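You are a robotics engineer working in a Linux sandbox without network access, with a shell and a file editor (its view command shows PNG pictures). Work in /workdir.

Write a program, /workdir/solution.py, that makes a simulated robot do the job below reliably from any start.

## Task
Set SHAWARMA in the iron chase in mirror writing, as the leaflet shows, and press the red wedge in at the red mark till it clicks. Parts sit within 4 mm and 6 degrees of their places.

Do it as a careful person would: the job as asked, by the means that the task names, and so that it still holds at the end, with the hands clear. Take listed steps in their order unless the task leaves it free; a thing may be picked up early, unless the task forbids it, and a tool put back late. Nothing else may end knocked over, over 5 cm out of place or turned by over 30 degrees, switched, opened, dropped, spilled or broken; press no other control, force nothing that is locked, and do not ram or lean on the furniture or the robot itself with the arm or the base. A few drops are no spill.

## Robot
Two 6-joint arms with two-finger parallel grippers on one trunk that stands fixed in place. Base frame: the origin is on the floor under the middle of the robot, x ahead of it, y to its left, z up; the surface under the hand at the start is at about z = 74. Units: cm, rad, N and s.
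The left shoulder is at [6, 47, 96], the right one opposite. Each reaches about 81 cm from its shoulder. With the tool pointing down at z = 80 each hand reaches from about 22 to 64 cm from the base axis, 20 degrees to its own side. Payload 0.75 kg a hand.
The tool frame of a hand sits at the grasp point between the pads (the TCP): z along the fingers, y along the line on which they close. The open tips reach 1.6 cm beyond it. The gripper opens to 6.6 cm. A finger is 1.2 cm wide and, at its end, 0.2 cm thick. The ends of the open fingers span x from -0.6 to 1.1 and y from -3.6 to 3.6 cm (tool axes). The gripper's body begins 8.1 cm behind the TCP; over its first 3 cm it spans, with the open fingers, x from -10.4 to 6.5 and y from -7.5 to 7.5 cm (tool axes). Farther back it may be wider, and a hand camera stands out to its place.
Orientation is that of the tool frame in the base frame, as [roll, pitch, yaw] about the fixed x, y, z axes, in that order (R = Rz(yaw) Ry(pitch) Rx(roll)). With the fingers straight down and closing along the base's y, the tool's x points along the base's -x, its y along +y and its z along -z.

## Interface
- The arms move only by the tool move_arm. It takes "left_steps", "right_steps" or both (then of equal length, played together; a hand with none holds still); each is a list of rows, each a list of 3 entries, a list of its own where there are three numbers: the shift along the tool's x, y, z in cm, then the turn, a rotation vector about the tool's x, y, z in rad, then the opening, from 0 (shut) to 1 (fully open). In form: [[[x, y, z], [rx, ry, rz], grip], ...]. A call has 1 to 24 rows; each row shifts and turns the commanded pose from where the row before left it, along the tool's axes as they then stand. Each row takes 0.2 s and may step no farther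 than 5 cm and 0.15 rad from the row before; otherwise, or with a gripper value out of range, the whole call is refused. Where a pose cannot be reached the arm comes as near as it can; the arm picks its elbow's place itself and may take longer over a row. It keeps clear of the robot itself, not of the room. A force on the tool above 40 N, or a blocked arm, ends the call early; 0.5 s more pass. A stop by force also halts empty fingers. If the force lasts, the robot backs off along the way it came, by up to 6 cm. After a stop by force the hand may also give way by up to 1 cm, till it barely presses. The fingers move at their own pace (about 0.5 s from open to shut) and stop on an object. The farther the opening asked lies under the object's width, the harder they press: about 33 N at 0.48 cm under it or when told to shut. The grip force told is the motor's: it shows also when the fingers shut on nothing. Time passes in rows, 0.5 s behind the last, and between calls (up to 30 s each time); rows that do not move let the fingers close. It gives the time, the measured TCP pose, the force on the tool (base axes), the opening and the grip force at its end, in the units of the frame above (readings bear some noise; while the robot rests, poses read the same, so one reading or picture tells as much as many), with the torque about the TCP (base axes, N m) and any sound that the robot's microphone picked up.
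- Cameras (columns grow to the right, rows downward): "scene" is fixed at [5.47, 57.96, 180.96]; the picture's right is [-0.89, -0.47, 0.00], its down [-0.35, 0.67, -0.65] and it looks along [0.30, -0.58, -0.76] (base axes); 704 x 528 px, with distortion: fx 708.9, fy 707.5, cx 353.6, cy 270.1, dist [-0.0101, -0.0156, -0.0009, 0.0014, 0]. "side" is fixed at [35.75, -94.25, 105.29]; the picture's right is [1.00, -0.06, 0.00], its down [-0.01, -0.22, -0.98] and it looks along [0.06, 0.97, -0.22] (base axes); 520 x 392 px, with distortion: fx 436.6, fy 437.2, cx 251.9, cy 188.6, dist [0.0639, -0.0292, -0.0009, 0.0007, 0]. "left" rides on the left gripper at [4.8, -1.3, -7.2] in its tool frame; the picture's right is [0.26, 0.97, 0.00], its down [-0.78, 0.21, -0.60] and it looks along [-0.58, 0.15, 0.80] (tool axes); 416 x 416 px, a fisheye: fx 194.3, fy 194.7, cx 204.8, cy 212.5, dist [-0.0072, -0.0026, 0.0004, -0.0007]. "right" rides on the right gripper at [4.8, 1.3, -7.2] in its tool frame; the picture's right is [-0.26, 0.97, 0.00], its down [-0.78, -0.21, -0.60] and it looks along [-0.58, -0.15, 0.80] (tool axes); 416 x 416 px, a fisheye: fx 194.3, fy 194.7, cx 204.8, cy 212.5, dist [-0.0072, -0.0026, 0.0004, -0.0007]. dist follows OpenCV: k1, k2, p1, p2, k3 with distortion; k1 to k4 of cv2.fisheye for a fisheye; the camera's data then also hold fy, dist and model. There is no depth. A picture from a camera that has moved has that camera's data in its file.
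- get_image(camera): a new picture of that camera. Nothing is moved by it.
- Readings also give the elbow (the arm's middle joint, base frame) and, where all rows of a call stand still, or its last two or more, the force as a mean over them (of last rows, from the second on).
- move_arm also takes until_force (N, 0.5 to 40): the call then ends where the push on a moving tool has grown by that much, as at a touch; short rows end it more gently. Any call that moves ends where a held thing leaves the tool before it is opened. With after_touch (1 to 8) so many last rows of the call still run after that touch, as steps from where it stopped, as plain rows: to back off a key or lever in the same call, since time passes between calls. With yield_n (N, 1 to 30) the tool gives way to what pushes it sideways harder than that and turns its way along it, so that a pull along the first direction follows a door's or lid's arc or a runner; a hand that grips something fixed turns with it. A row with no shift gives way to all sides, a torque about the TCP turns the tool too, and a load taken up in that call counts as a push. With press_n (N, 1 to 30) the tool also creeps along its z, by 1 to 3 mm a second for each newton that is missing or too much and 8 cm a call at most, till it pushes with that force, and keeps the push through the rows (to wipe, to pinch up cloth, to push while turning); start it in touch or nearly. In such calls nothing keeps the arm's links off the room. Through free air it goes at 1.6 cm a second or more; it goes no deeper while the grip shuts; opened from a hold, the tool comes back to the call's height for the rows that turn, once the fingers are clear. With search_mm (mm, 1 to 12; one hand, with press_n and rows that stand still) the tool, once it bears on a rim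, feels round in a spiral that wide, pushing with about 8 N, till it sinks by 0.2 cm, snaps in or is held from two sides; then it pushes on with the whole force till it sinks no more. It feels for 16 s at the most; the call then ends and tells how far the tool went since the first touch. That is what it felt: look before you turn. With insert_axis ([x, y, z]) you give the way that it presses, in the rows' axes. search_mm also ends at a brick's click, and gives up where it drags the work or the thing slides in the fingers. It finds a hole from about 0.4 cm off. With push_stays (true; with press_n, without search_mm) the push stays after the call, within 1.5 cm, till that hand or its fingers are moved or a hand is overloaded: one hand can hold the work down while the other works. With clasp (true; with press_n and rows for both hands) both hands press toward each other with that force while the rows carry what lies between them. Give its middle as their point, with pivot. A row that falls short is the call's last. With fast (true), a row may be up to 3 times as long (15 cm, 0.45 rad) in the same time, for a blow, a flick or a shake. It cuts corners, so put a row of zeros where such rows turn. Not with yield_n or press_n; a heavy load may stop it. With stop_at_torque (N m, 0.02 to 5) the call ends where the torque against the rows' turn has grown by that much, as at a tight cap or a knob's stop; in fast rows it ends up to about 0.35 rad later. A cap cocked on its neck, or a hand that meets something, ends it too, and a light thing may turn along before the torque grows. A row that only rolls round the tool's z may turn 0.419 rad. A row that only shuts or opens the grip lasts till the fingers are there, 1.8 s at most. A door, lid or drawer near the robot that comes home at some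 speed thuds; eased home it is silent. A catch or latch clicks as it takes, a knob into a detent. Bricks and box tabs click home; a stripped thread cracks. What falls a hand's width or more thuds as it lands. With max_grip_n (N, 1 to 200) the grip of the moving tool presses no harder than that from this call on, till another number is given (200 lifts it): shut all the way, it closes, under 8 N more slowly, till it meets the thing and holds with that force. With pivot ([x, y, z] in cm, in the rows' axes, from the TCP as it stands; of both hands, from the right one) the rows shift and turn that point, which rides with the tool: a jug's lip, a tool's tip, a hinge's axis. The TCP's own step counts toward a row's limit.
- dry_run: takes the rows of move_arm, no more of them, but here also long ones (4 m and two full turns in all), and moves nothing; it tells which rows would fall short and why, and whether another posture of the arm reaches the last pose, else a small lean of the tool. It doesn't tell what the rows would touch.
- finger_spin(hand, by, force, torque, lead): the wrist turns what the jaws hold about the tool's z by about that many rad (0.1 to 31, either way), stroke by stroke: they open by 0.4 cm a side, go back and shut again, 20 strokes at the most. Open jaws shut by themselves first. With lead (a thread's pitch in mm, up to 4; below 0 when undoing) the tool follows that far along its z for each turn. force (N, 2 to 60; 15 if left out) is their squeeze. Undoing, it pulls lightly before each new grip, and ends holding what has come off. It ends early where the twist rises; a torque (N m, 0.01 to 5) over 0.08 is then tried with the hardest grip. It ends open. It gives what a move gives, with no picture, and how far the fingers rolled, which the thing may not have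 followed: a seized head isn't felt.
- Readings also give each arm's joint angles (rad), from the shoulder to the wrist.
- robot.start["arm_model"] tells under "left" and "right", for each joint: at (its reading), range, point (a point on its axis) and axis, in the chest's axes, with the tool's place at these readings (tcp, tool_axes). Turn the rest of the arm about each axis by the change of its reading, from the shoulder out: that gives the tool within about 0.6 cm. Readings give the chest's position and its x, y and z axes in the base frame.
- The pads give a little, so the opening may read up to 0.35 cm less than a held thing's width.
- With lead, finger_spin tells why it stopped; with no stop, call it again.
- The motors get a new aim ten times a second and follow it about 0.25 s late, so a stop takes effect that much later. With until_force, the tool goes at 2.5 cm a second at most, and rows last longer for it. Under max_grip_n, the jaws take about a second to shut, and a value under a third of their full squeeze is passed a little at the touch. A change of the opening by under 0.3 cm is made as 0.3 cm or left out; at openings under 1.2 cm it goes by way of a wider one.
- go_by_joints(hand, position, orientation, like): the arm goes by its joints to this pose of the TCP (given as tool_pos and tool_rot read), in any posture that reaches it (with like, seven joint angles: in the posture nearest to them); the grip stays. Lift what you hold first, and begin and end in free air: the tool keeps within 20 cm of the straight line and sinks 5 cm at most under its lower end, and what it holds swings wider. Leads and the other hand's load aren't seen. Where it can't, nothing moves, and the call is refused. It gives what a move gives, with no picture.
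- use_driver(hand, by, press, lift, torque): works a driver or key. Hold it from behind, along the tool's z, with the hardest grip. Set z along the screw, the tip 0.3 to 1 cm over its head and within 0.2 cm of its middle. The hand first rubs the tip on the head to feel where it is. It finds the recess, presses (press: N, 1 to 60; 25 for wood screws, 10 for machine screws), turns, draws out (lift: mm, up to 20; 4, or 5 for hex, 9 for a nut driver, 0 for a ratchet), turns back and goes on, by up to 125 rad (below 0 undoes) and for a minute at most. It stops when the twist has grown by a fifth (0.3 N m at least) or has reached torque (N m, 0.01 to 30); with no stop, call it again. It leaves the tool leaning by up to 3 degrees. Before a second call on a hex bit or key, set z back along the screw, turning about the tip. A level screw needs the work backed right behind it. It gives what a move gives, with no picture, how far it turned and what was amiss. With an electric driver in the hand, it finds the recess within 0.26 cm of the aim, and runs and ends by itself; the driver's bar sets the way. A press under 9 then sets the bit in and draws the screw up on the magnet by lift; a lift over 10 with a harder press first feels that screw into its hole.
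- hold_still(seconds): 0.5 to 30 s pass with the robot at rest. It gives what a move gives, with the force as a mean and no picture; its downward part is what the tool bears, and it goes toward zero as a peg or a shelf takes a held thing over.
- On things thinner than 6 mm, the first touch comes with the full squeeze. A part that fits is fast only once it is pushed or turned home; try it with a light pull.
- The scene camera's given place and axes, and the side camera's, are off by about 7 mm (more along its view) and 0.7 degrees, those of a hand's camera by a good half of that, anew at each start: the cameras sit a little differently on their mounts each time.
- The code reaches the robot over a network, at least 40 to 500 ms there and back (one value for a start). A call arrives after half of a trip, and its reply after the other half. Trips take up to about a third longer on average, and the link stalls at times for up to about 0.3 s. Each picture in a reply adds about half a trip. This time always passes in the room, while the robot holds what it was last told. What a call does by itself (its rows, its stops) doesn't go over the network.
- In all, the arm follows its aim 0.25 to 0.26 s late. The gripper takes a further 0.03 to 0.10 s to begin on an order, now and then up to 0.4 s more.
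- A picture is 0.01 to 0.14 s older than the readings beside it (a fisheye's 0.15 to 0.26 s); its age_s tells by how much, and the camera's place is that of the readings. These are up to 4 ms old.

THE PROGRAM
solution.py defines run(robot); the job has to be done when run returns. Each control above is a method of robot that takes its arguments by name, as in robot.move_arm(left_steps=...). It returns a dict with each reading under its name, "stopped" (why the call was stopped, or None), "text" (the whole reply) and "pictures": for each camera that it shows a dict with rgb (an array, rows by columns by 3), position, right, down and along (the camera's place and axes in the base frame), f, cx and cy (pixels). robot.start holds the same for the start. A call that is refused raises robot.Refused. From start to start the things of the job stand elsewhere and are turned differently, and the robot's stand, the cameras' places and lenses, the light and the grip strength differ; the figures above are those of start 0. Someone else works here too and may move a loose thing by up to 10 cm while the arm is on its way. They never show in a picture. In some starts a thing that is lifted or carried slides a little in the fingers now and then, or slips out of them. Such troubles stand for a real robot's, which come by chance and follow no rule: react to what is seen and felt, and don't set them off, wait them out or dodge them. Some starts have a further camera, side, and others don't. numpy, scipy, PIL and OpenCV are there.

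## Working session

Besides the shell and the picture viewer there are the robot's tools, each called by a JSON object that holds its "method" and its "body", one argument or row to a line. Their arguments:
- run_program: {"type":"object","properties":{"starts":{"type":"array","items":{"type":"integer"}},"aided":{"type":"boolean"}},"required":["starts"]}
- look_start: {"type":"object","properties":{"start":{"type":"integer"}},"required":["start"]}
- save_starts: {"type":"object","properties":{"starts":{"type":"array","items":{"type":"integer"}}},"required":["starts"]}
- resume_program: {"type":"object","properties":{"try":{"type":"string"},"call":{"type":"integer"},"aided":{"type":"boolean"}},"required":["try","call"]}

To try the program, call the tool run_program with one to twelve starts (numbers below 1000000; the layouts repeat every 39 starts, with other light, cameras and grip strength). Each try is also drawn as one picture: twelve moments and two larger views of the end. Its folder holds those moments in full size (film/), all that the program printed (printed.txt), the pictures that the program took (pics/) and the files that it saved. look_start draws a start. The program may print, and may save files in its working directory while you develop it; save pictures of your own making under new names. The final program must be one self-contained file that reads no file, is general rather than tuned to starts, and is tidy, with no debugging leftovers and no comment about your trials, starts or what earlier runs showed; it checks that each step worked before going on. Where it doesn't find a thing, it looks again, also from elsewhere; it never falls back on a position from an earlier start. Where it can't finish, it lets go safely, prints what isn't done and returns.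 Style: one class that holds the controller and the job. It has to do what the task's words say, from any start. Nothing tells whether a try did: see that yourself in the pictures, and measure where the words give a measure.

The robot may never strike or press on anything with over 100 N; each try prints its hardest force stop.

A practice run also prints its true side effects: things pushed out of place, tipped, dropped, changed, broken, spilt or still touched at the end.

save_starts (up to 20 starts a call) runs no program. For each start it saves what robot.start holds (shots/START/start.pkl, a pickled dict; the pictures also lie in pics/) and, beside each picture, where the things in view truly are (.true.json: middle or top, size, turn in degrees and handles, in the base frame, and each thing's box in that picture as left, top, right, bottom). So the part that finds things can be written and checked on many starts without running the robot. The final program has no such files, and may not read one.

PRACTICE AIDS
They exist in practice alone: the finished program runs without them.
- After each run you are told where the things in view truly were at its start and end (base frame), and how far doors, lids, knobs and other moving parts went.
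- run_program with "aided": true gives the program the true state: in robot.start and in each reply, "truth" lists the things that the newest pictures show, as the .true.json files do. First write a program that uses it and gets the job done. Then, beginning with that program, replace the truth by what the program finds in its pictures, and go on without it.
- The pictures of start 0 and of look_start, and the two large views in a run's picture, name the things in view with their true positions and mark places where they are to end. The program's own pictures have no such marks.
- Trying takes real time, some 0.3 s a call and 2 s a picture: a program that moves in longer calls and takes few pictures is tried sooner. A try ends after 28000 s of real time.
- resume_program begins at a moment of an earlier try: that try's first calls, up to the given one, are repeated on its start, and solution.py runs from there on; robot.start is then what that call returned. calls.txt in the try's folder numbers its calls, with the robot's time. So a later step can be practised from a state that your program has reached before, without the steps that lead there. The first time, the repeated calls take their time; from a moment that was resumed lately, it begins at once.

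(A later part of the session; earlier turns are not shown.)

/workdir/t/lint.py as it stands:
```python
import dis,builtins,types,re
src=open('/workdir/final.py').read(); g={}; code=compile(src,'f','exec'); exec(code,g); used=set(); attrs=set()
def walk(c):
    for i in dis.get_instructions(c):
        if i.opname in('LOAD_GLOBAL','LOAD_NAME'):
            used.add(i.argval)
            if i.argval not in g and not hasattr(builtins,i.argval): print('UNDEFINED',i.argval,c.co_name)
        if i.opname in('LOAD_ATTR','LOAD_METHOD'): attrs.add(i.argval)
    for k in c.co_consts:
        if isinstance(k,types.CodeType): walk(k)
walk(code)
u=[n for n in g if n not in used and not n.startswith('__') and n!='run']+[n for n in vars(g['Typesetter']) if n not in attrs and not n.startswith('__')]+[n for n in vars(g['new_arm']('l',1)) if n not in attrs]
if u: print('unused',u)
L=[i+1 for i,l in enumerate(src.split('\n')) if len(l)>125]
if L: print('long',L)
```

```bash
cd /workdir; for r in 31 12; do echo == $r; grep -E "INJECT|FAIL|EXAMINE|PLAN|CHECKROW|notice" runs/022_start$r/log.txt | grep -v "gone \[\] new \[\]" | cut -c1-200; done
```

```text
== 31
[25|9] PLAN S S@[-2.59 16.97  1.08] yaw16 t0 s0.96/0.76 left span 3.6 back 0.15 roll 0.0 tilt 40 reach 53.1   0.1s
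[42|13] PLAN H H@[-15.62  -7.06   1.08] yaw39 t0 s0.95/0.96 right span 3.6 back 0.15 roll 0.0 tilt 15 reach 45.9   0.1s
[66|19] EXAMINE A@[15.24 -5.79  0.37] yaw-65 t28 s0.88/0.84 NF -> ['A@[15.04 -5.85  0.8 ] yaw-66 t27 s0.95/0.82 NF X']
[66|19] PLAN A A@[15.04 -5.85  0.8 ] yaw-66 t27 s0.95/0.82 NF X right span 2.6 back 0.15 roll 0.0 tilt 20 reach 54.5 rest [ -0.   -20.87   2.63] 0.3s
[82|23] PLAN A A@[ -0.   -19.86   1.08] yaw-0 t0 s0.97/0.83 right span 3.6 back 0.15 roll 0.0 tilt 0 reach 40.8   0.1s
[99|27] PLAN W W@[10.67 13.11  1.08] yaw23 t0 s0.96/0.90 left span 3.6 back 0.15 roll 0.0 tilt 25 reach 53.8   0.1s
[110|29] INJECT drop W [3.74 4.35 8.65]
[112|29]  FAIL insert test drop W@[10.66 13.09  1.19] yaw23 t0 s0.98/1.00 [(0.0, array([ 0.9, -2.7,  0.2]))]
[116|30]  notice gone [] new ['middling block@[9.27 2.79 2.23] yaw-77 t35 s0.84/0.75 NF']
[126|32] EXAMINE middling block@[9.27 2.79 2.23] yaw-77 t35 s0.84/0.75 NF -> []
[134|34]  notice gone [] new ['wide block@[ 9.39 -7.35  1.08] yaw-3 t0 s0.91/0.82']
[140|36] EXAMINE wide block@[ 9.39 -7.35  1.08] yaw-3 t0 s0.91/0.82 -> ['wide block@[ 9.13 -7.29  1.08] yaw-2 tnan s0.91/0.81 X']
[140|36] PLAN W wide block@[ 9.13 -7.29  1.08] yaw-2 tnan s0.91/0.81 X right span 3.6 back 0.15 roll 0.0 tilt 30 reach 47.9 rest [-10.    -7.13   2.98] 0.6s
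[162|42] EXAMINE wide block@[-9.78 -6.52  1.6 ] yaw74 t90 s0.87/0.77 -> ['W@[-9.76 -6.5   1.7 ] yaw99 t90 s0.93/0.79 X']
[162|42] PLAN W W@[-9.76 -6.5   1.7 ] yaw99 t90 s0.93/0.79 X left span 3.6 back 0.15 roll 0.0 tilt 45 reach 47.5   0.0s
[181|46] PLAN A A@[-18.73   5.54   1.08] yaw-65 t0 s0.97/0.88 left span 2.6 back 0.50 roll 0.0 tilt 30 reach 46.8 rest [-12.    -6.66   2.73] 0.1s
[196|50] PLAN A A@[-11.99  -7.82   1.08] yaw1 t0 s0.97/0.99 right span 3.6 back 0.15 roll 0.0 tilt 5 reach 42.7   0.0s
[215|54] PLAN R R@[ 10.63 -13.65   1.08] yaw-178 t0 s0.95/0.79 right span 3.6 back 0.15 roll 0.0 tilt 10 reach 49.3   0.1s
[228|57] INJECT stop ['set_next', 'insert', 'glide']
[228|57]  FAIL insert test stop insert/glide R@[0.2  3.67 5.33] yaw-90 t2 s0.95/0.89 NF [(3.48, array([-0.2,  0.4,  1.8]))]
[238|59] PLAN R R@[ -0.18 -20.03   1.08] yaw0 t0 s0.94/0.91 right span 3.6 back 0.15 roll 0.0 tilt 10 reach 43.6   0.0s
[253|63] PLAN M M@[ -6.68 -26.92   1.08] yaw-63 t0 s0.93/0.93 right span 3.6 back 0.15 roll 0.0 tilt 15 reach 30.8   0.1s
[261|65] INJECT drop M [-2.69 -8.93  8.58]
[263|65]  FAIL insert test drop M@[ -6.8  -26.95   1.13] yaw-63 t0 s0.97/0.96 [(0.0, array([ 1.1,  0.5, -0.4]))]
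[267|66]  notice gone [] new ['wide block@[-6.   -8.78  1.01] yaw98 t92 s1.11/0.99 NF']
[280|70] EXAMINE wide block@[-6.   -8.78  1.01] yaw98 t92 s1.11/0.99 NF -> ['M@[-5.84 -8.76  1.8 ] yaw-82 t90 s0.94/0.77 X']
[280|70] PLAN M M@[-5.84 -8.76  1.8 ] yaw-82 t90 s0.94/0.77 X right span 3.0 back 0.15 roll 0.0 tilt 50 reach 34.7 rest [-12.     8.73   2.32] 0.2s
[290|72] INJECT drop M [-11.95   8.76   8.51]
[296|73]  notice gone [] new ['M@[-11.69   9.94   1.08] yaw176 t0 s0.95/0.95']
[296|73] PLAN M M@[-11.69   9.94   1.08] yaw176 t0 s0.95/0.95 left span 3.6 back 0.15 roll 0.0 tilt 5 reach 46.9   0.2s
[314|77] PLAN A A@[  8.83 -23.92   1.08] yaw-37 t0 s0.96/0.99 right span 3.6 back 0.15 roll 0.0 tilt 20 reach 50.0   0.0s
[324|79] INJECT drop A [ 4.83 -8.32  8.48]
[326|79]  FAIL insert test drop A@[  8.73 -23.9    1.19] yaw-37 t0 s0.98/0.99 [(0.0, array([-0.3, -2. , -0.8]))]
[330|80]  notice gone [] new ['middling block@[ 5.42 -7.4   1.8 ] yaw-86 t90 s1.11/1.00']
[343|84] EXAMINE middling block@[ 5.42 -7.4   1.8 ] yaw-86 t90 s1.11/1.00 -> ['A@[ 5.38 -7.4   1.8 ] yaw-84 t90 s0.94/0.78 X']
[343|84] PLAN A A@[ 5.38 -7.4   1.8 ] yaw-84 t90 s0.94/0.78 X right span 2.6 back 0.15 roll 0.0 tilt 0 reach 52.9 rest [  1.7  -21.87   3.55] 0.2s
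[365|89] INJECT stop ['<genexpr>', 'view_from', 'travel']
[381|93] EXAMINE A@[  2.15 -21.95   1.8 ] yaw67 t90 s1.00/0.89 -> ['A@[  2.11 -21.94   1.8 ] yaw66 t90 s0.96/0.85 X']
[381|93] PLAN A A@[  2.11 -21.94   1.8 ] yaw66 t90 s0.96/0.85 X right span 2.6 back 0.15 roll 0.0 tilt 45 reach 35.0 rest [-12.     7.     2.55] 0.2s
[395|97] PLAN A A@[-12.03   8.05   1.08] yaw1 t0 s0.96/0.89 left span 3.6 back 0.15 roll 0.0 tilt 0 reach 47.0   0.1s
[407|99] INJECT stop ['set_next', 'insert', 'travel']
[407|99]  FAIL insert test stop insert/travel A@[-12.05   8.2    1.09] yaw0 t0 s0.98/0.96 [(3.48, array([ 4.6, -5.3,  0.1]))]
[417|101] PLAN A A@[-13.86   7.91   1.08] yaw60 t0 s0.98/0.78 left span 3.6 back 0.15 roll 0.0 tilt 0 reach 46.7   0.1s
[438|106] CHECKROW 8
[445|108] EXAMINE wedge@[  3.69 -34.53  -0.4 ] yaw138 t90 s1.09/0.97 -> ['wedge@[  3.53 -34.44  -0.4 ] yaw70 t90 s1.10/0.98 X']
[445|108] PLAN wedge wedge@[  3.53 -34.44  -0.4 ] yaw70 t90 s1.10/0.98 X right span 3.6 back 0.26 roll 0.0 tilt 45 reach 37.0   0.3s
[480|114] CHECKROW 9
== 12
[20|6] INJECT stop ['survey', 'view_from', 'travel']
[26|6] INJECT stop ['persist', 'survey', 'meet_kit']
[51|16]  notice gone [] new ['W@[-11.27 -25.49   1.08] yaw134 t0 s0.94/0.81']
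[51|16]  notice gone [] new ['wedge@[  2.31 -23.99   1.08] yaw-180 t0 s1.07/0.95']
[58|18] EXAMINE S@[-20.08  20.59   1.13] yaw174 t16 s0.95/0.98 NF -> []
[61|19]  notice gone [] new ['S@[-16.96  13.75   1.08] yaw174 t0 s0.95/0.81']
[61|19] PLAN S S@[-16.96  13.75   1.08] yaw174 t0 s0.95/0.81 left span 3.6 back 0.15 roll 0.0 tilt 25 reach 50.4 rest [-10.22  -5.62   2.8 ] 0.3s
[70|21] INJECT drop S [-12.08   1.37   8.6 ]
[77|22]  notice gone [] new ['narrow block@[-10.12   6.6    1.08] yaw54 t90 s1.01/0.90', 'wide block@[-24.38   4.16   0.9 ] yaw-149 t70 s0.86/0.77 NF']
[83|24] EXAMINE narrow block@[-10.12   6.6    1.08] yaw54 t90 s1.01/0.90 -> []
[89|26] EXAMINE wide block@[-24.38   4.16   0.9 ] yaw-149 t70 s0.86/0.77 NF -> []
[93|27]  notice gone [] new ['narrow block@[-10.11   6.64   1.08] yaw42 t90 s1.05/0.94']
[98|29] EXAMINE narrow block@[-10.11   6.64   1.08] yaw42 t90 s1.05/0.94 -> []
[103|30]  notice gone [] new ['narrow block@[-10.52   7.29   0.14] yaw-178 t89 s0.92/0.82 NF']
[111|32] EXAMINE narrow block@[-10.52   7.29   0.14] yaw-178 t89 s0.92/0.82 NF -> []
[114|33]  notice gone [] new ['narrow block@[-10.09   6.55   1.08] yaw-63 t90 s0.95/0.85']
[121|35] EXAMINE narrow block@[-10.09   6.55   1.08] yaw-63 t90 s0.95/0.85 -> []
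[129|37]  notice gone [] new ['narrow block@[-9.59  6.96  2.2 ] yaw67 t99 s0.92/0.82 NF']
[141|41] EXAMINE narrow block@[-9.59  6.96  2.2 ] yaw67 t99 s0.92/0.82 NF -> []
[177|52]  notice gone [] new ['wide block@[-10.28   6.78   0.76] yaw97 t83 s0.85/0.76 NF']
[185|54] EXAMINE wide block@[-10.28   6.78   0.76] yaw97 t83 s0.85/0.76 NF -> ['narrow block@[-10.22   6.64   1.15] yaw70 t172 s0.84/0.75 NF X']
[185|54] PLAN S narrow block@[-10.22   6.64   1.15] yaw70 t172 s0.84/0.75 NF X right span 3.6 back 0.15 roll 0.0 tilt 33 reach 48.8 rest [ -6.98 -19.44   2.45] 0.3s
[210|60] EXAMINE narrow block@[ -6.22 -19.63   0.89] yaw161 t103 s0.89/0.80 NF -> ['S@[ -6.41 -19.53   1.  ] yaw-36 t90 s0.93/0.92 X']
[210|60] PLAN S S@[ -6.41 -19.53   1.  ] yaw-36 t90 s0.93/0.92 X right span 3.6 back 0.15 roll 0.0 tilt 40 reach 52.5   0.0s
[227|64] PLAN H H@[-16.64   7.46   1.08] yaw120 t0 s0.94/0.96 right span 3.6 back 0.15 roll 0.0 tilt 15 reach 54.9   0.1s
[243|68] PLAN A A@[9.05 6.56 1.08] yaw175 t0 s0.96/0.79 left span 3.6 back 0.15 roll 0.0 tilt 40 reach 56.4 rest [-10.76  -5.56   2.63] 0.2s
[261|72] PLAN A A@[-10.14  -5.75   1.08] yaw150 t0 s0.97/0.79 right span 3.6 back 0.15 roll 0.0 tilt 10 reach 49.9   0.0s
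[280|76] PLAN W W@[-11.28 -25.44   1.08] yaw134 t0 s0.95/0.99 right span 3.6 back 0.15 roll 0.0 tilt 20 reach 35.8   0.1s
[297|79] INJECT stop ['insert', 'let_go', 'set_opening']
[297|79]  FAIL insert test stop let_go/set_opening W@[-0.28 -1.92  5.41] yaw-90 t2 s0.98/0.91 NF [(6.58, array([-1. ,  0.3, -1.1]))]
[301|80]  notice gone [] new ['W@[-0.02 -2.62  2.28] yaw-90 t0 s0.96/0.71']
[301|80] PLAN W W@[-0.02 -2.62  2.28] yaw-90 t0 s0.96/0.71 right span 3.6 back 0.50 roll 0.0 tilt 20 reach 54.6   0.0s
[316|84] PLAN A A@[-8.96 10.82  1.08] yaw104 t0 s0.97/0.78 left span 3.6 back 0.15 roll 0.0 tilt 0 reach 51.0 rest [-16.     7.67   2.83] 0.1s
[324|86] INJECT stop ['set_next', 'pick', 'glide']
[324|86]  FAIL pick test stop pick/glide A@[-9.03 10.86  1.08] yaw104 t0 s0.98/0.88 [(4.68, array([-3.1,  3.1,  0.7]))]
[326|86] PLAN A A@[-9.03 10.86  1.08] yaw104 t0 s0.97/0.78 left span 3.6 back 0.15 roll 0.0 tilt 0 reach 50.9 rest [-16.     7.67   2.83] 0.1s
[334|88] INJECT drop A [-14.6    8.63   7.98]
[339|88] INJECT stop ['find', 'view_from', 'travel']
[343|89]  notice gone [] new ['A@[-14.94   9.02   1.08] yaw-48 t0 s0.96/0.97']
[343|89] PLAN A A@[-14.94   9.02   1.08] yaw-48 t0 s0.96/0.97 right span 3.6 back 0.15 roll 0.0 tilt 30 reach 57.1   0.1s
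[353|91] INJECT drop A [-1.78  0.87  8.28]
[355|91]  FAIL insert test drop A@[-14.89   8.97   1.14] yaw-48 t0 s0.97/0.99 [(0.0, array([2.7, 2.4, 0.1]))]
[359|92]  notice gone [] new ['A@[-1.23  1.27  2.91] yaw-90 t30 s0.95/0.95 NF']
[361|92] INJECT stop ['<genexpr>', 'view_from', 'travel']
[370|94] EXAMINE A@[-1.23  1.27  2.91] yaw-90 t30 s0.95/0.95 NF -> ['A@[-1.3   1.2   3.07] yaw-90 t30 s0.94/0.88 NF X']
[370|94] PLAN A A@[-1.3   1.2   3.07] yaw-90 t30 s0.94/0.88 NF X left span 2.6 back 0.50 roll 0.0 tilt 35 reach 56.4 rest [-17.4    8.     2.68] 0.1s
[385|98] PLAN A A@[-16.23   8.21   1.08] yaw-89 t0 s0.97/0.88 right span 3.6 back 0.15 roll 0.0 tilt 25 reach 51.1   0.1s
[395|100] INJECT drop A [-14.56   6.93   8.42]
[397|100]  FAIL insert test drop A@[-16.2    8.17   1.07] yaw-89 t0 s0.95/0.76 [(0.0, array([-2.7, -2.5, -0.7]))]
[402|101]  notice gone [] new ['A@[-14.51   7.37   1.08] yaw-89 t0 s0.97/0.98']
[402|101] PLAN A A@[-14.51   7.37   1.08] yaw-89 t0 s0.97/0.98 right span 3.6 back 0.15 roll 0.0 tilt 25 reach 51.3   0.1s
[417|105] PLAN R R@[-17.29  -7.51   1.08] yaw-173 t0 s0.95/0.79 right span 3.6 back 0.15 roll 0.0 tilt 35 reach 37.7   0.1s
[419|105] INJECT stop ['set_next', 'pick', 'travel']
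[419|105]  FAIL pick test stop pick/travel A@[-0.    0.47  2.28] yaw-90 t0 s0.96/0.97 [(6.58, array([1.3, 0. , 0.3]))]
[421|105] PLAN R R@[-17.29  -7.51   1.08] yaw-173 t0 s0.95/0.79 right span 3.6 back 0.15 roll 0.0 tilt 35 reach 37.7   0.0s
[430|107] INJECT stop ['set_next', 'insert', 'travel']
[430|107]  FAIL insert test stop insert/travel R@[-17.43  -7.46   1.11] yaw-173 t0 s0.92/0.72 [(3.48, array([-10.1,  -8.2,  -1.9]))]
[441|109] PLAN R R@[ -6.04 -22.1    1.08] yaw120 t0 s0.97/0.80 right span 3.6 back 0.15 roll 0.0 tilt 30 reach 44.5   0.2s
[459|113] PLAN M M@[  7.95 -13.16   1.08] yaw27 t0 s0.95/0.95 right span 3.6 back 0.15 roll 0.0 tilt 15 reach 54.3 rest [-16.07   7.88   2.85] 0.2s
[473|117] PLAN M M@[-16.02   7.99   1.08] yaw60 t0 s0.98/0.86 left span 3.6 back 0.15 roll 0.0 tilt 25 reach 54.3   0.0s
[492|121] PLAN A A@[-8.05 17.12  1.08] yaw-107 t0 s0.96/0.99 left span 3.6 back 0.15 roll 0.0 tilt 15 reach 45.0   0.0s
[499|123] INJECT drop A [-8.1  18.11  7.75]
[501|123]  FAIL insert test drop A@[-8.04 17.11  1.1 ] yaw-108 t0 s0.97/0.87 [(0.0, array([ 1.8, -1.4, -1.5]))]
[505|124]  notice gone [] new ['A@[-8.32 17.35  1.08] yaw-107 t0 s0.95/0.97']
[505|124] PLAN A A@[-8.32 17.35  1.08] yaw-107 t0 s0.95/0.97 left span 3.6 back 0.15 roll 0.0 tilt 15 reach 44.6   0.0s
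[524|129] CHECKROW 8
[524|129] PLAN wedge wedge@[  2.32 -23.95   1.08] yaw-179 t0 s1.10/0.98 right span 3.6 back 0.30 roll 0.0 tilt 10 reach 45.9 rest [-16.     7.37   2.89] 0.2s
[541|133] PLAN wedge wedge@[-16.05   7.98   1.08] yaw-90 t0 s1.10/0.98 left span 3.6 back 0.30 roll 0.0 tilt 10 reach 52.8   0.0s
[581|139] CHECKROW 9
```

```bash
cd /workdir; cat build.sh; ./build.sh final; wc -l solution.py; sed -n 1,420p solution.py
```

```text
#!/bin/bash
cd /workdir; cat src/1_geo.py src/2_see.py src/3_arm.py src/4_job.py > final.py
if [ "$1" = final ]; then cp final.py solution.py; else cat final.py src/9_dev.py $1 > solution.py; fi
python -c "import ast;ast.parse(open('/workdir/solution.py').read())"; wc -l final.py
python t/lint.py
1406 final.py
1406 solution.py
"""Sets SHAWARMA in the iron chase and locks it with the red wedge.

Places are in the kit's frame (cm, rad): its origin lies on the board under the middle of the chase,
y runs along the channel toward the red mark, and z is up. Each hand picture is fitted to the edges of
board and chase, which also teaches each arm how its true pose differs from its readings.
"""
from contextlib import suppress
from functools import lru_cache
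from itertools import product
from types import SimpleNamespace as Record

import cv2
import numpy as np
from scipy.spatial import ConvexHull
from scipy.spatial.transform import Rotation

WORD = "SHAWARMA"
WEDGE, BLANKS = "wedge", {"narrow block": 2.15, "middling block": 2.6, "wide block": 3.2}
WIDTH = {"S": 2.0, "H": 2.4, "A": 2.6, "W": 3.4, "R": 2.2, "M": 3.0, "E": 1.8, "N": 2.8, WEDGE: 1.6, **BLANKS}
LENGTH, BODY, RELIEF = 3.6, 2.15, 0.15
WEDGE_BODY = np.array([[0.39, 1.62, 0.0], [0.8, 1.8, 0.72], [0.8, 1.8, 2.19]])
WEDGE_KNOB = np.array([[0.55, 1.35, 1.9], [0.55, 1.35, 3.8]])
BOARD = np.array([[-20.0, -31.0, -1.2], [14.0, 31.0, 0.0]])
CHASE = np.array([[-3.73, -13.09, 0.0], [3.73, 13.09, 2.23]])
CHANNEL = np.array([[-1.88, -11.37, 1.2], [1.88, 11.37, 2.3]])
MARK = np.array([[-1.43, 11.70, 2.22], [1.43, 12.78, 2.24]])
TABLE, FLOOR, RIM = BOARD[0, 2], CHANNEL[0, 2], CHANNEL[1, 2]
TABLE_HEIGHT = 74.0

UPPER_ARM, FOREARM, HAND = np.array([5.955, 0.0, 30.0]), 30.0, 19.974
JOINT_RANGE = np.array([[-3.05, -1.81, 0.04, -3.05, -1.83, -3.05], [3.05, 1.22, 3.10, 3.05, 2.19, 3.05]])
FINGER = ([[0.82, 0, 1.6], [0.82, 0.2, 1.6], [-0.15, 0, 1.6], [-0.15, 0.2, 1.6],
           [-2.7, 0.7, -5.4], [-2.7, 2.6, -5.4], [2, 2.6, -4], [2, 0.55, -4]],
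          [[x, y, z] for x, z in ((2, -4), (2.75, -4.4), (2.95, -5), (2.4, -6.2), (-2.7, -5.4)) for y in (0.6, 2.9)])
X, Y, Z = np.eye(3)


# Poses and kinematics

def turn(axis, angle):
    """Rotations about coordinate axis 0, 1 or 2."""
    i, j = (axis + 1) % 3, (axis + 2) % 3
    R = np.zeros(np.shape(angle) + (3, 3))
    R[..., axis, axis] = 1
    R[..., i, i] = R[..., j, j] = np.cos(angle)
    R[..., j, i], R[..., i, j] = np.sin(angle), -np.sin(angle)
    return R


def pose(R=np.eye(3), p=(0, 0, 0)):
    T = np.zeros(np.broadcast_shapes(R.shape[:-2], np.shape(p)[:-1]) + (4, 4))
    T[..., :3, :3], T[..., :3, 3], T[..., 3, 3] = R, p, 1
    return T


def shift(p):
    return pose(p=p)


def inverse(T):
    R = np.swapaxes(T[..., :3, :3], -1, -2)
    return pose(R, -(R @ T[..., :3, 3:])[..., 0])


def carry(T, points):
    """Points (n by 3) under one pose or a stack of poses."""
    return np.asarray(points) @ np.swapaxes(T[..., :3, :3], -1, -2) + T[..., None, :3, 3]


def from_twist(twist):
    return pose(Rotation.from_rotvec(twist[3:]).as_matrix(), twist[:3])


def twist_between(A, B):
    """Shift and rotation vector, in the axes of A, that lead to B."""
    D = inverse(A) @ B
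    return np.r_[D[:3, 3], Rotation.from_matrix(D[:3, :3]).as_rotvec()]


def norm(v):
    return np.linalg.norm(v, axis=-1)


def unit(v):
    return v / (norm(v)[..., None] + 1e-12)


def corners(box):
    return np.array(list(product(*np.transpose(box))), float)


def square(count, step):
    """A level grid of points, count steps to each side of the origin."""
    x, y = np.meshgrid(*[np.arange(-count, count + 1) * step] * 2)
    return np.dstack([x, y, 0 * x])


def heading(v):
    return np.arctan2(v[..., 1], v[..., 0])


def links(q):
    """The tool's pose from the shoulder, and each joint's axis and a point on it."""
    waist = turn(2, q[..., 0])
    upper = waist @ turn(1, q[..., 1])
    fore = upper @ turn(1, q[..., 2] - np.pi / 2) @ turn(0, q[..., 3])
    R = fore @ turn(1, q[..., 4]) @ turn(0, q[..., 5]) @ turn(1, np.pi / 2)
    elbow = upper @ UPPER_ARM
    wrist = elbow + FOREARM * fore[..., 0]
    axes = np.array([waist[..., 2], waist[..., 1], waist[..., 1], fore[..., 0], fore[..., 1], R[..., 2]])
    return pose(R, wrist + HAND * R[..., 2]), axes, np.array([0 * elbow, 0 * elbow, elbow, wrist, wrist, wrist])


def levers(q):
    """How the tool point moves with each joint (6 by 3)."""
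    tool, axes, points = links(q)
    return np.cross(axes, tool[:3, 3] - points)


def solve_joints(T):
    """Joint angles for tool poses given from the shoulder; the arm is straight where it falls short."""
    wrist = T[..., :3, 3] - HAND * T[..., :3, 2]
    reach, upper = norm(wrist), norm(UPPER_ARM)
    rise = np.arcsin(wrist[..., 2] / reach)
    at_shoulder = np.arccos(np.clip((upper ** 2 + reach ** 2 - FOREARM ** 2) / (2 * upper * reach), -1, 1))
    dip = np.arccos(np.clip((FOREARM ** 2 + reach ** 2 - upper ** 2) / (2 * FOREARM * reach), -1, 1)) - rise
    shoulder = np.arctan2(UPPER_ARM[2], UPPER_ARM[0]) - rise - at_shoulder
    M = turn(1, -dip) @ turn(2, -heading(wrist)) @ T[..., :3, :3] @ turn(1, -np.pi / 2)
    return np.stack([heading(wrist), shoulder, dip - shoulder + np.pi / 2, np.arctan2(M[..., 1, 0], -M[..., 2, 0]),
                     np.arccos(np.clip(M[..., 0, 0], -1, 1)), np.arctan2(M[..., 0, 1], M[..., 0, 2])], -1)


# Shapes. An edge sample holds its point, its direction, the normals of the faces that meet there and
# its tint: weights on the log colours by which the inside exceeds the outside.

DARK, PALE, WARM = (-0.6, -0.9, -0.3), (0.6, 1.2, 0.3), (2.5, -2.5, 0.0)
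GREY, RED = (-2.0, 0.0, 2.0), (1.8, -1.8, 0.0)
HALF_S = [(-0.38, 0.98), (-0.25, 1.1), (0, 1.17), (0.3, 1.05), (0.47, 0.8), (0.5, 0.5), (0.38, 0.2), (0.15, 0.04)]
STROKES = {
    "S": [HALF_S + [(-x, -y) for x, y in HALF_S[::-1]]],
    "H": [[(-0.78, -1.4), (-0.78, 1.4)], [(0.78, -1.4), (0.78, 1.4)], [(-0.78, 0), (0.78, 0)]],
    "A": [[(-0.87, -1.4), (0, 1.4), (0.87, -1.4)], [(-0.6, -0.6), (0.6, -0.6)]],
    "W": [[(-1.28, 1.4), (-0.6, -1.35), (0, 0.93), (0.6, -1.35), (1.28, 1.4)]],
    "R": [[(0.65, -1.4), (0.65, 1.4)], [(-0.03, -0.1), (-0.6, -1.4)],
          [(0.65, 1.18), (0, 1.18), (-0.33, 1.08), (-0.54, 0.84), (-0.6, 0.56), (-0.54, 0.28), (-0.33, 0.04),
           (0, -0.06), (0.65, -0.06)]],
    "M": [[(-1.05, -1.4), (-1.05, 1.4), (0, -0.68), (1.05, 1.4), (1.05, -1.4)]],
    "E": [[(0.42, -1.4), (0.42, 1.4)], [(0.4, 1.18), (-0.43, 1.18)], [(0.4, 0), (-0.3, 0)],
          [(0.4, -1.18), (-0.43, -1.18)]],
    "N": [[(-0.95, 1.4), (-0.95, -1.4), (0.95, 1.4), (0.95, -1.4)]],
}
FACE_SCALE = 50
SURE, LEGIBLE = 0.8, 0.42


def solid(vertices, step, tint):
    """A convex solid: its vertices, its planes and samples of its edges."""
    vertices = np.array(vertices, float)
    planes = np.unique(ConvexHull(vertices).equations.round(5) + 0.0, axis=0)
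    touching = abs(vertices @ planes[:, :3].T + planes[:, 3]) < 1e-3
    edges = []
    for i, j in zip(*np.triu_indices(len(planes), 1)):
        ends = vertices[touching[:, i] & touching[:, j]]
        if len(ends) == 2:
            first, second = planes[i, :3], planes[j, :3]
            points = np.linspace(*ends, 2 * max(1, int(norm(ends[1] - ends[0]) / step)) + 1)[1::2]
            edges += [[point, unit(np.cross(first, second)), first, second, tint] for point in points]
    return Record(vertices=vertices, planes=[planes], edges=np.array(edges), one_colour=False)


def union(*solids, one_colour=False):
    return Record(vertices=np.vstack([s.vertices for s in solids]), planes=sum((s.planes for s in solids), []),
                  edges=np.vstack([s.edges for s in solids]), one_colour=one_colour)


def chase_shape(T=pose()):
    return union(solid(carry(T, corners(CHASE)), 0.45, GREY), solid(carry(T, corners(MARK)), 0.5, RED))


def kit_shape(chase):
    return union(solid(corners(BOARD), 1.0, WARM), chase_shape(chase))


@lru_cache
def type_face(letter):
    """A picture of a block's face that is 1 on the mirrored letter."""
    face = np.zeros((4 * FACE_SCALE + 1,) * 2, np.uint8)
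    for stroke in STROKES[letter]:
        cv2.polylines(face, [np.int32(np.round((np.array(stroke) + 2) * FACE_SCALE))], False, 1, int(0.44 * FACE_SCALE))
    face[abs(np.arange(len(face)) / FACE_SCALE - 2) > 1.4] = 0
    return face


def face_pattern(letter, points, blur):
    """The ink at points of a block's face, and which of the points lie on the face."""
    ink = sample(cv2.GaussianBlur(np.float32(type_face(letter)), None, blur * FACE_SCALE), (points + 2) * FACE_SCALE)
    return ink, (abs(points) < half_size(letter)[:2] - 0.05).all(-1)


def half_size(kind):
    """Half the size of a part's body. A part's frame lies in the middle of it, y along its length."""
    return np.array([WIDTH[kind], LENGTH, BODY]) / 2


@lru_cache
def part_shape(kind):
    half = half_size(kind)
    if kind == WEDGE:
        sides = corners([[-1, -1, 1], [1, 1, 1]])[::2, None]
        return union(*(solid(np.vstack(sides * piece) - half * Z, 0.25, RED) for piece in (WEDGE_BODY, WEDGE_KNOB)),
                     one_colour=True)
    shape = solid(corners([-half, half]), 0.3, WARM)
    rim = [[point, np.cross(face, a + b), face, -face, PALE] for point, _, a, b, _ in shape.edges for face in (a, b)]
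    if kind in STROKES:
        slope = np.gradient(cv2.GaussianBlur(np.float32(type_face(kind)), None, 3))
        for contour in cv2.findContours(type_face(kind), cv2.RETR_LIST, cv2.CHAIN_APPROX_NONE)[0]:
            for u, v in contour[::9, 0]:
                out = -unit(np.array([slope[1][v, u], slope[0][v, u], 0]))
                foot = np.array([u / FACE_SCALE - 2, v / FACE_SCALE - 2, half[2]])
                rim += [[foot + RELIEF * Z, np.cross(Z, out), Z, out, DARK], [foot, np.cross(Z, out), out, -Z, DARK]]
    shape.edges = np.vstack([shape.edges, rim])
    return shape


def finger_shape(opening):
    """The four long edges of the fingers that the hand's camera sees against the room."""
    edges = []
    for side in (-1, 1):
        for ends in ([[1.422, 1.432, -1.246], [0.894, 0.360, 1.315]], [[-0.368, 0.065, 0.957], [-2.398, 0.628, -4.607]]):
            a, b = (np.array(ends) + Y * opening / 2) * [1, side, 1]
            edges += [[point, side * unit(b - a), -Z, Z, DARK] for point in np.linspace(a, b, 18)]
    return Record(planes=[], edges=np.array(edges))


def outline(shape, eye):
    """Points, directions and tints of the edges that show from the eye."""
    point, along, first, second, tint = shape.edges.transpose(1, 0, 2)
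    ray = eye - point
    front = (ray * first).sum(1) > 0
    shown = front != ((ray * second).sum(1) > 0)
    for planes in shape.planes:
        rate = ray @ planes[:, :3].T + 1e-9
        crossing = -(point @ planes[:, :3].T + planes[:, 3] + 0.02) / rate
        entry = np.where(rate < 0, crossing, -1 if shape.one_colour else 0).max(1)
        shown &= entry >= np.where(rate > 0, crossing, 1).min(1)
    return point[shown], np.where(front[:, None], along, -along)[shown], tint[shown]


# Pictures

def make_view(picture):
    axes = Rotation.from_matrix(np.c_[picture["right"], picture["down"], picture["along"]]).as_matrix()
    view = Record(image=np.float32(picture["rgb"]), pose=pose(axes, picture["position"]), dist=picture["dist"],
                  focal=np.array([picture["f"], picture["fy"]]), centre=np.array([picture["cx"], picture["cy"]]))
    rows, columns = np.indices(view.image.shape[:2])
    inside = np.hypot(columns - view.centre[0], rows - view.centre[1]) < 0.485 * len(rows)
    view.clear = np.float32(inside & (rows < 0.875 * len(rows)))
    return view


def project(view, points):
    local = (points - view.pose[:3, 3]) @ view.pose[:3, :3]
    radius = np.hypot(local[..., 0], local[..., 1]) + 1e-9
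    angle = np.arctan2(radius, local[..., 2])
    bent = angle * np.polyval([*view.dist[3::-1], 1], np.minimum(angle, 1.4) ** 2)
    return local[..., :2] * (bent / radius)[..., None] * view.focal + view.centre


def sample(image, pixels):
    grid = np.float32(pixels).reshape(len(pixels), -1, 2)
    return cv2.remap(image, grid, None, cv2.INTER_LINEAR).reshape(np.shape(pixels)[:-1] + image.shape[2:])


def shows(view, points):
    return sample(view.clear, project(view, points)) > 0.99


def cover(view, vertices):
    """Marks what a convex solid hides in a view."""
    shares = np.linspace(0, 1, 5)[:, None, None, None]
    points = (shares * vertices[:, None] + (1 - shares) * vertices).reshape(-1, 3)
    hull = cv2.convexHull(np.int32(project(view, points).round()))
    cv2.fillConvexPoly(view.clear, hull, 0)
    cv2.polylines(view.clear, [hull], True, 0, 6)


def from_above(view, height, middle, radius, scale):
    """A level plane as the view shows it: colours, where they are valid, and the points."""
    points = square(int(radius * scale), 1 / scale) + [middle[0], middle[1], height]
    pixels = project(view, points)
    return sample(view.image, pixels), sample(view.clear, pixels) > 0.99, points


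def hues(colours):
    """Log ratios of red to green and of green to blue."""
    logs = np.log(colours + 4)
    return logs[..., 0] - logs[..., 1], logs[..., 1] - logs[..., 2]


def find_edges(view, points, along, tint, reach, lenience=0.0):
    """For each edge point the best edge across it: pixel, normal and weight. Lenience lets other tints count."""
    pixels = project(view, points)
    tangent = unit(project(view, points + 0.01 * along) - pixels)
    normal = tangent[:, ::-1] * [-1, 1]
    steps = np.arange(-reach - 4, reach + 5)
    lines = pixels[:, None] + normal[:, None] * steps[:, None]
    profile = sum(sample(view.image, lines + k * tangent[:, None]) for k in (-1, 0, 1)) / 3
    inner, outer = (profile[:, 1:-7] + profile[:, 2:-6]) / 2, (profile[:, 6:-2] + profile[:, 7:-1]) / 2
    slope = norm(profile[:, 4:-2] - profile[:, 2:-4])
    before, here, after = slope[:, :-2], slope[:, 1:-1], slope[:, 2:]
    fitting = np.clip(2 * (np.log((inner + 6) / (outer + 6)) * tint[:, None]).sum(2) - 0.7, lenience, 1)
    score = fitting * here / (20 + (inner + outer).mean(2) / 2) * (here >= before) * (here > after)
    score *= np.exp(-0.5 * (steps[4:-4] / reach) ** 2) * sample(view.clear, lines[:, 4:-4])
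    best = np.arange(len(points)), score.argmax(1)
    fine = 0.5 * (before - after)[best] / ((before - 2 * here + after)[best] - 1e-6)
    offset = steps[4:-4][best[1]] + np.clip(fine, -0.5, 0.5)
    return pixels + normal * offset[:, None], normal, np.clip(score[best] / 0.15, 0, 1) * (score[best] > 0.03)


def align(views, shape, guess, spread, reaches, lenience=0.0):
    """Fits a shape's pose to the edges in the views. Spread is the guess's covariance, in its own axes.

    The fit tells how many distinct bits of edge it has found, and what share of its outline they support.
    """
    prior = np.linalg.inv(spread)
    fit = Record(pose=guess, weight=prior, found=0, support=0.0)
    for reach in reaches:
        tolerance, matches = 0.3 + 0.3 * reach, []
        for view in views:
            points, along, tint = outline(shape, (inverse(fit.pose) @ view.pose)[:3, 3])
            seen = shows(view, carry(fit.pose, points)) if len(points) else []
            if np.any(seen):
                points, along, tint = points[seen], along[seen] @ fit.pose[:3, :3].T, tint[seen]
                edges = find_edges(view, carry(fit.pose, points), along, tint, reach, lenience)
                matches.append((view, points, *edges))
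        for _ in range(3):
            fit.weight, pull, hits, fit.found = prior, prior @ twist_between(fit.pose, guess), [False], 0
            for view, points, pixels, normal, weight in matches:
                nudged = carry(fit.pose, points + 1e-3 * np.array([0 * X, X, Y, Z])[:, None])
                miss = ((pixels - project(view, nudged)) * normal).sum(2)
                slope = (miss[0] - miss[1:]).T / 1e-3
                J = np.c_[slope, np.cross(points, slope)]
                trust = weight / (tolerance + miss[0] ** 2 / tolerance) ** 2
                fit.weight, pull = fit.weight + J.T @ (J * trust[:, None]), pull + J.T @ (trust * miss[0])
                hit = (weight > 0.2) & (abs(miss[0]) < 1.2)
                hits += list(hit)
                fit.found += len(set(map(tuple, pixels[hit] // 3)))
            fit.pose = fit.pose @ from_twist(np.linalg.solve(fit.weight, pull))
            fit.support = np.mean(hits)
    return fit


def spread_of(*sigmas):
    return np.diag(np.square(sigmas))


def match_plan(evidence, points, plan, yaws):
    """The level pose at which a plan of weighted rectangles agrees best with the evidence, and how well."""
    step = points[0, 1, 0] - points[0, 0, 0]
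    size = int(max(norm(np.abs(box).max(0)) for box, _ in plan) / step) + 1
    padded = np.pad(np.float32(evidence), size)
    results = []
    for yaw in yaws:
        template = np.zeros((2 * size + 1,) * 2, np.float32)
        for box, weight in plan:
            outline_ = corners(box)[[0, 1, 3, 2]] @ turn(2, yaw)[:2, :2].T / step + size
            cv2.fillConvexPoly(template, np.int32(outline_.round()), weight)
        _, score, _, (u, v) = cv2.minMaxLoc(cv2.matchTemplate(padded, template, cv2.TM_CCORR))
        results.append((pose(turn(2, yaw), points[v, u]), score / abs(template).sum()))
    return max(results, key=lambda result: result[1])


def locate_kit(view):
    """The kit's rough pose in the frame of the view's pose, from the brown board round the grey chase."""
    colours, valid, points = from_above(view, TABLE_HEIGHT - TABLE, view.pose[:2, 3], 60, 2)
    brown = np.clip((hues(colours)[0] - 0.12) / 0.08, -1, 1) * valid
    plan = [(BOARD[:, :2] + [[-3], [3]], -1), (BOARD[:, :2], 0.5), (CHASE[:, :2], -2)]
    return match_plan(brown, points, plan, np.arange(-0.7, 0.71, 0.05))[0]


def locate_chase(view):
    """The rough pose of the grey chase on the brown board."""
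    colours, valid, points = from_above(view, RIM, (0, 0), 32, 3)
    grey = np.clip((0.12 - hues(colours)[0]) / 0.08, -1, 1) * valid * within(BOARD, points, -2)
    plan = [(CHASE[:, :2] + [[-2], [2]], -0.6), (CHASE[:, :2], 1), (CHANNEL[:, :2], 0)]
    return shift(-RIM * Z) @ match_plan(grey, points, plan, np.arange(-0.7, 0.71, 0.04))[0]


def locate_leaflet(view):
    """The pose of the middle of the leaflet's lower edge, where green table turns into white paper."""
    colours, valid, points = from_above(view, TABLE, (25, 0), 45, 3)
    u, v = hues(colours)
    paper = np.clip((u - 0.35 * v + 0.12) / 0.06, -1, 1) * (u < 0.12) * valid * (points[..., 0] > BOARD[1, 0])
    plan = [(np.array([[-2, -23], [3, 23]]), -1), (np.array([[0, -21], [3, 21]]), 0.7)]
    return match_plan(paper, points, plan, np.arange(-0.3, 0.31, 0.025))


# Parts

def within(box, points, margin=0.0):
    """Whether points lie over a box."""
    return ((points[..., :2] > box[0, :2] - margin) & (points[..., :2] < box[1, :2] + margin)).all(-1)


def ground(point):
    """The height of what a part over this point would stand on."""
    return next((top for box, top in ((CHANNEL, FLOOR), (CHASE, RIM), (BOARD, 0.0)) if within(box, point)), TABLE)


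def settled(kind, T):
    """The nearest pose in which the part lies flat on what is under it."""
    axis = abs(T[2, :3]).argmax()
    up = T[:3, axis] * np.sign(T[2, axis])
    R = Rotation.from_rotvec(unit(np.cross(up, Z)) * np.arccos(min(up[2], 1))).as_matrix() @ T[:3, :3]
    return pose(R, [*T[:2, 3], ground(T[:3, 3]) - (part_shape(kind).vertices @ R[2]).min()])


def woodiness(colours):
    """High on bare wood and low on ink, in glare and in shadow."""
    return np.log(colours + 6) @ np.float32([1, 0, -0.5])
```

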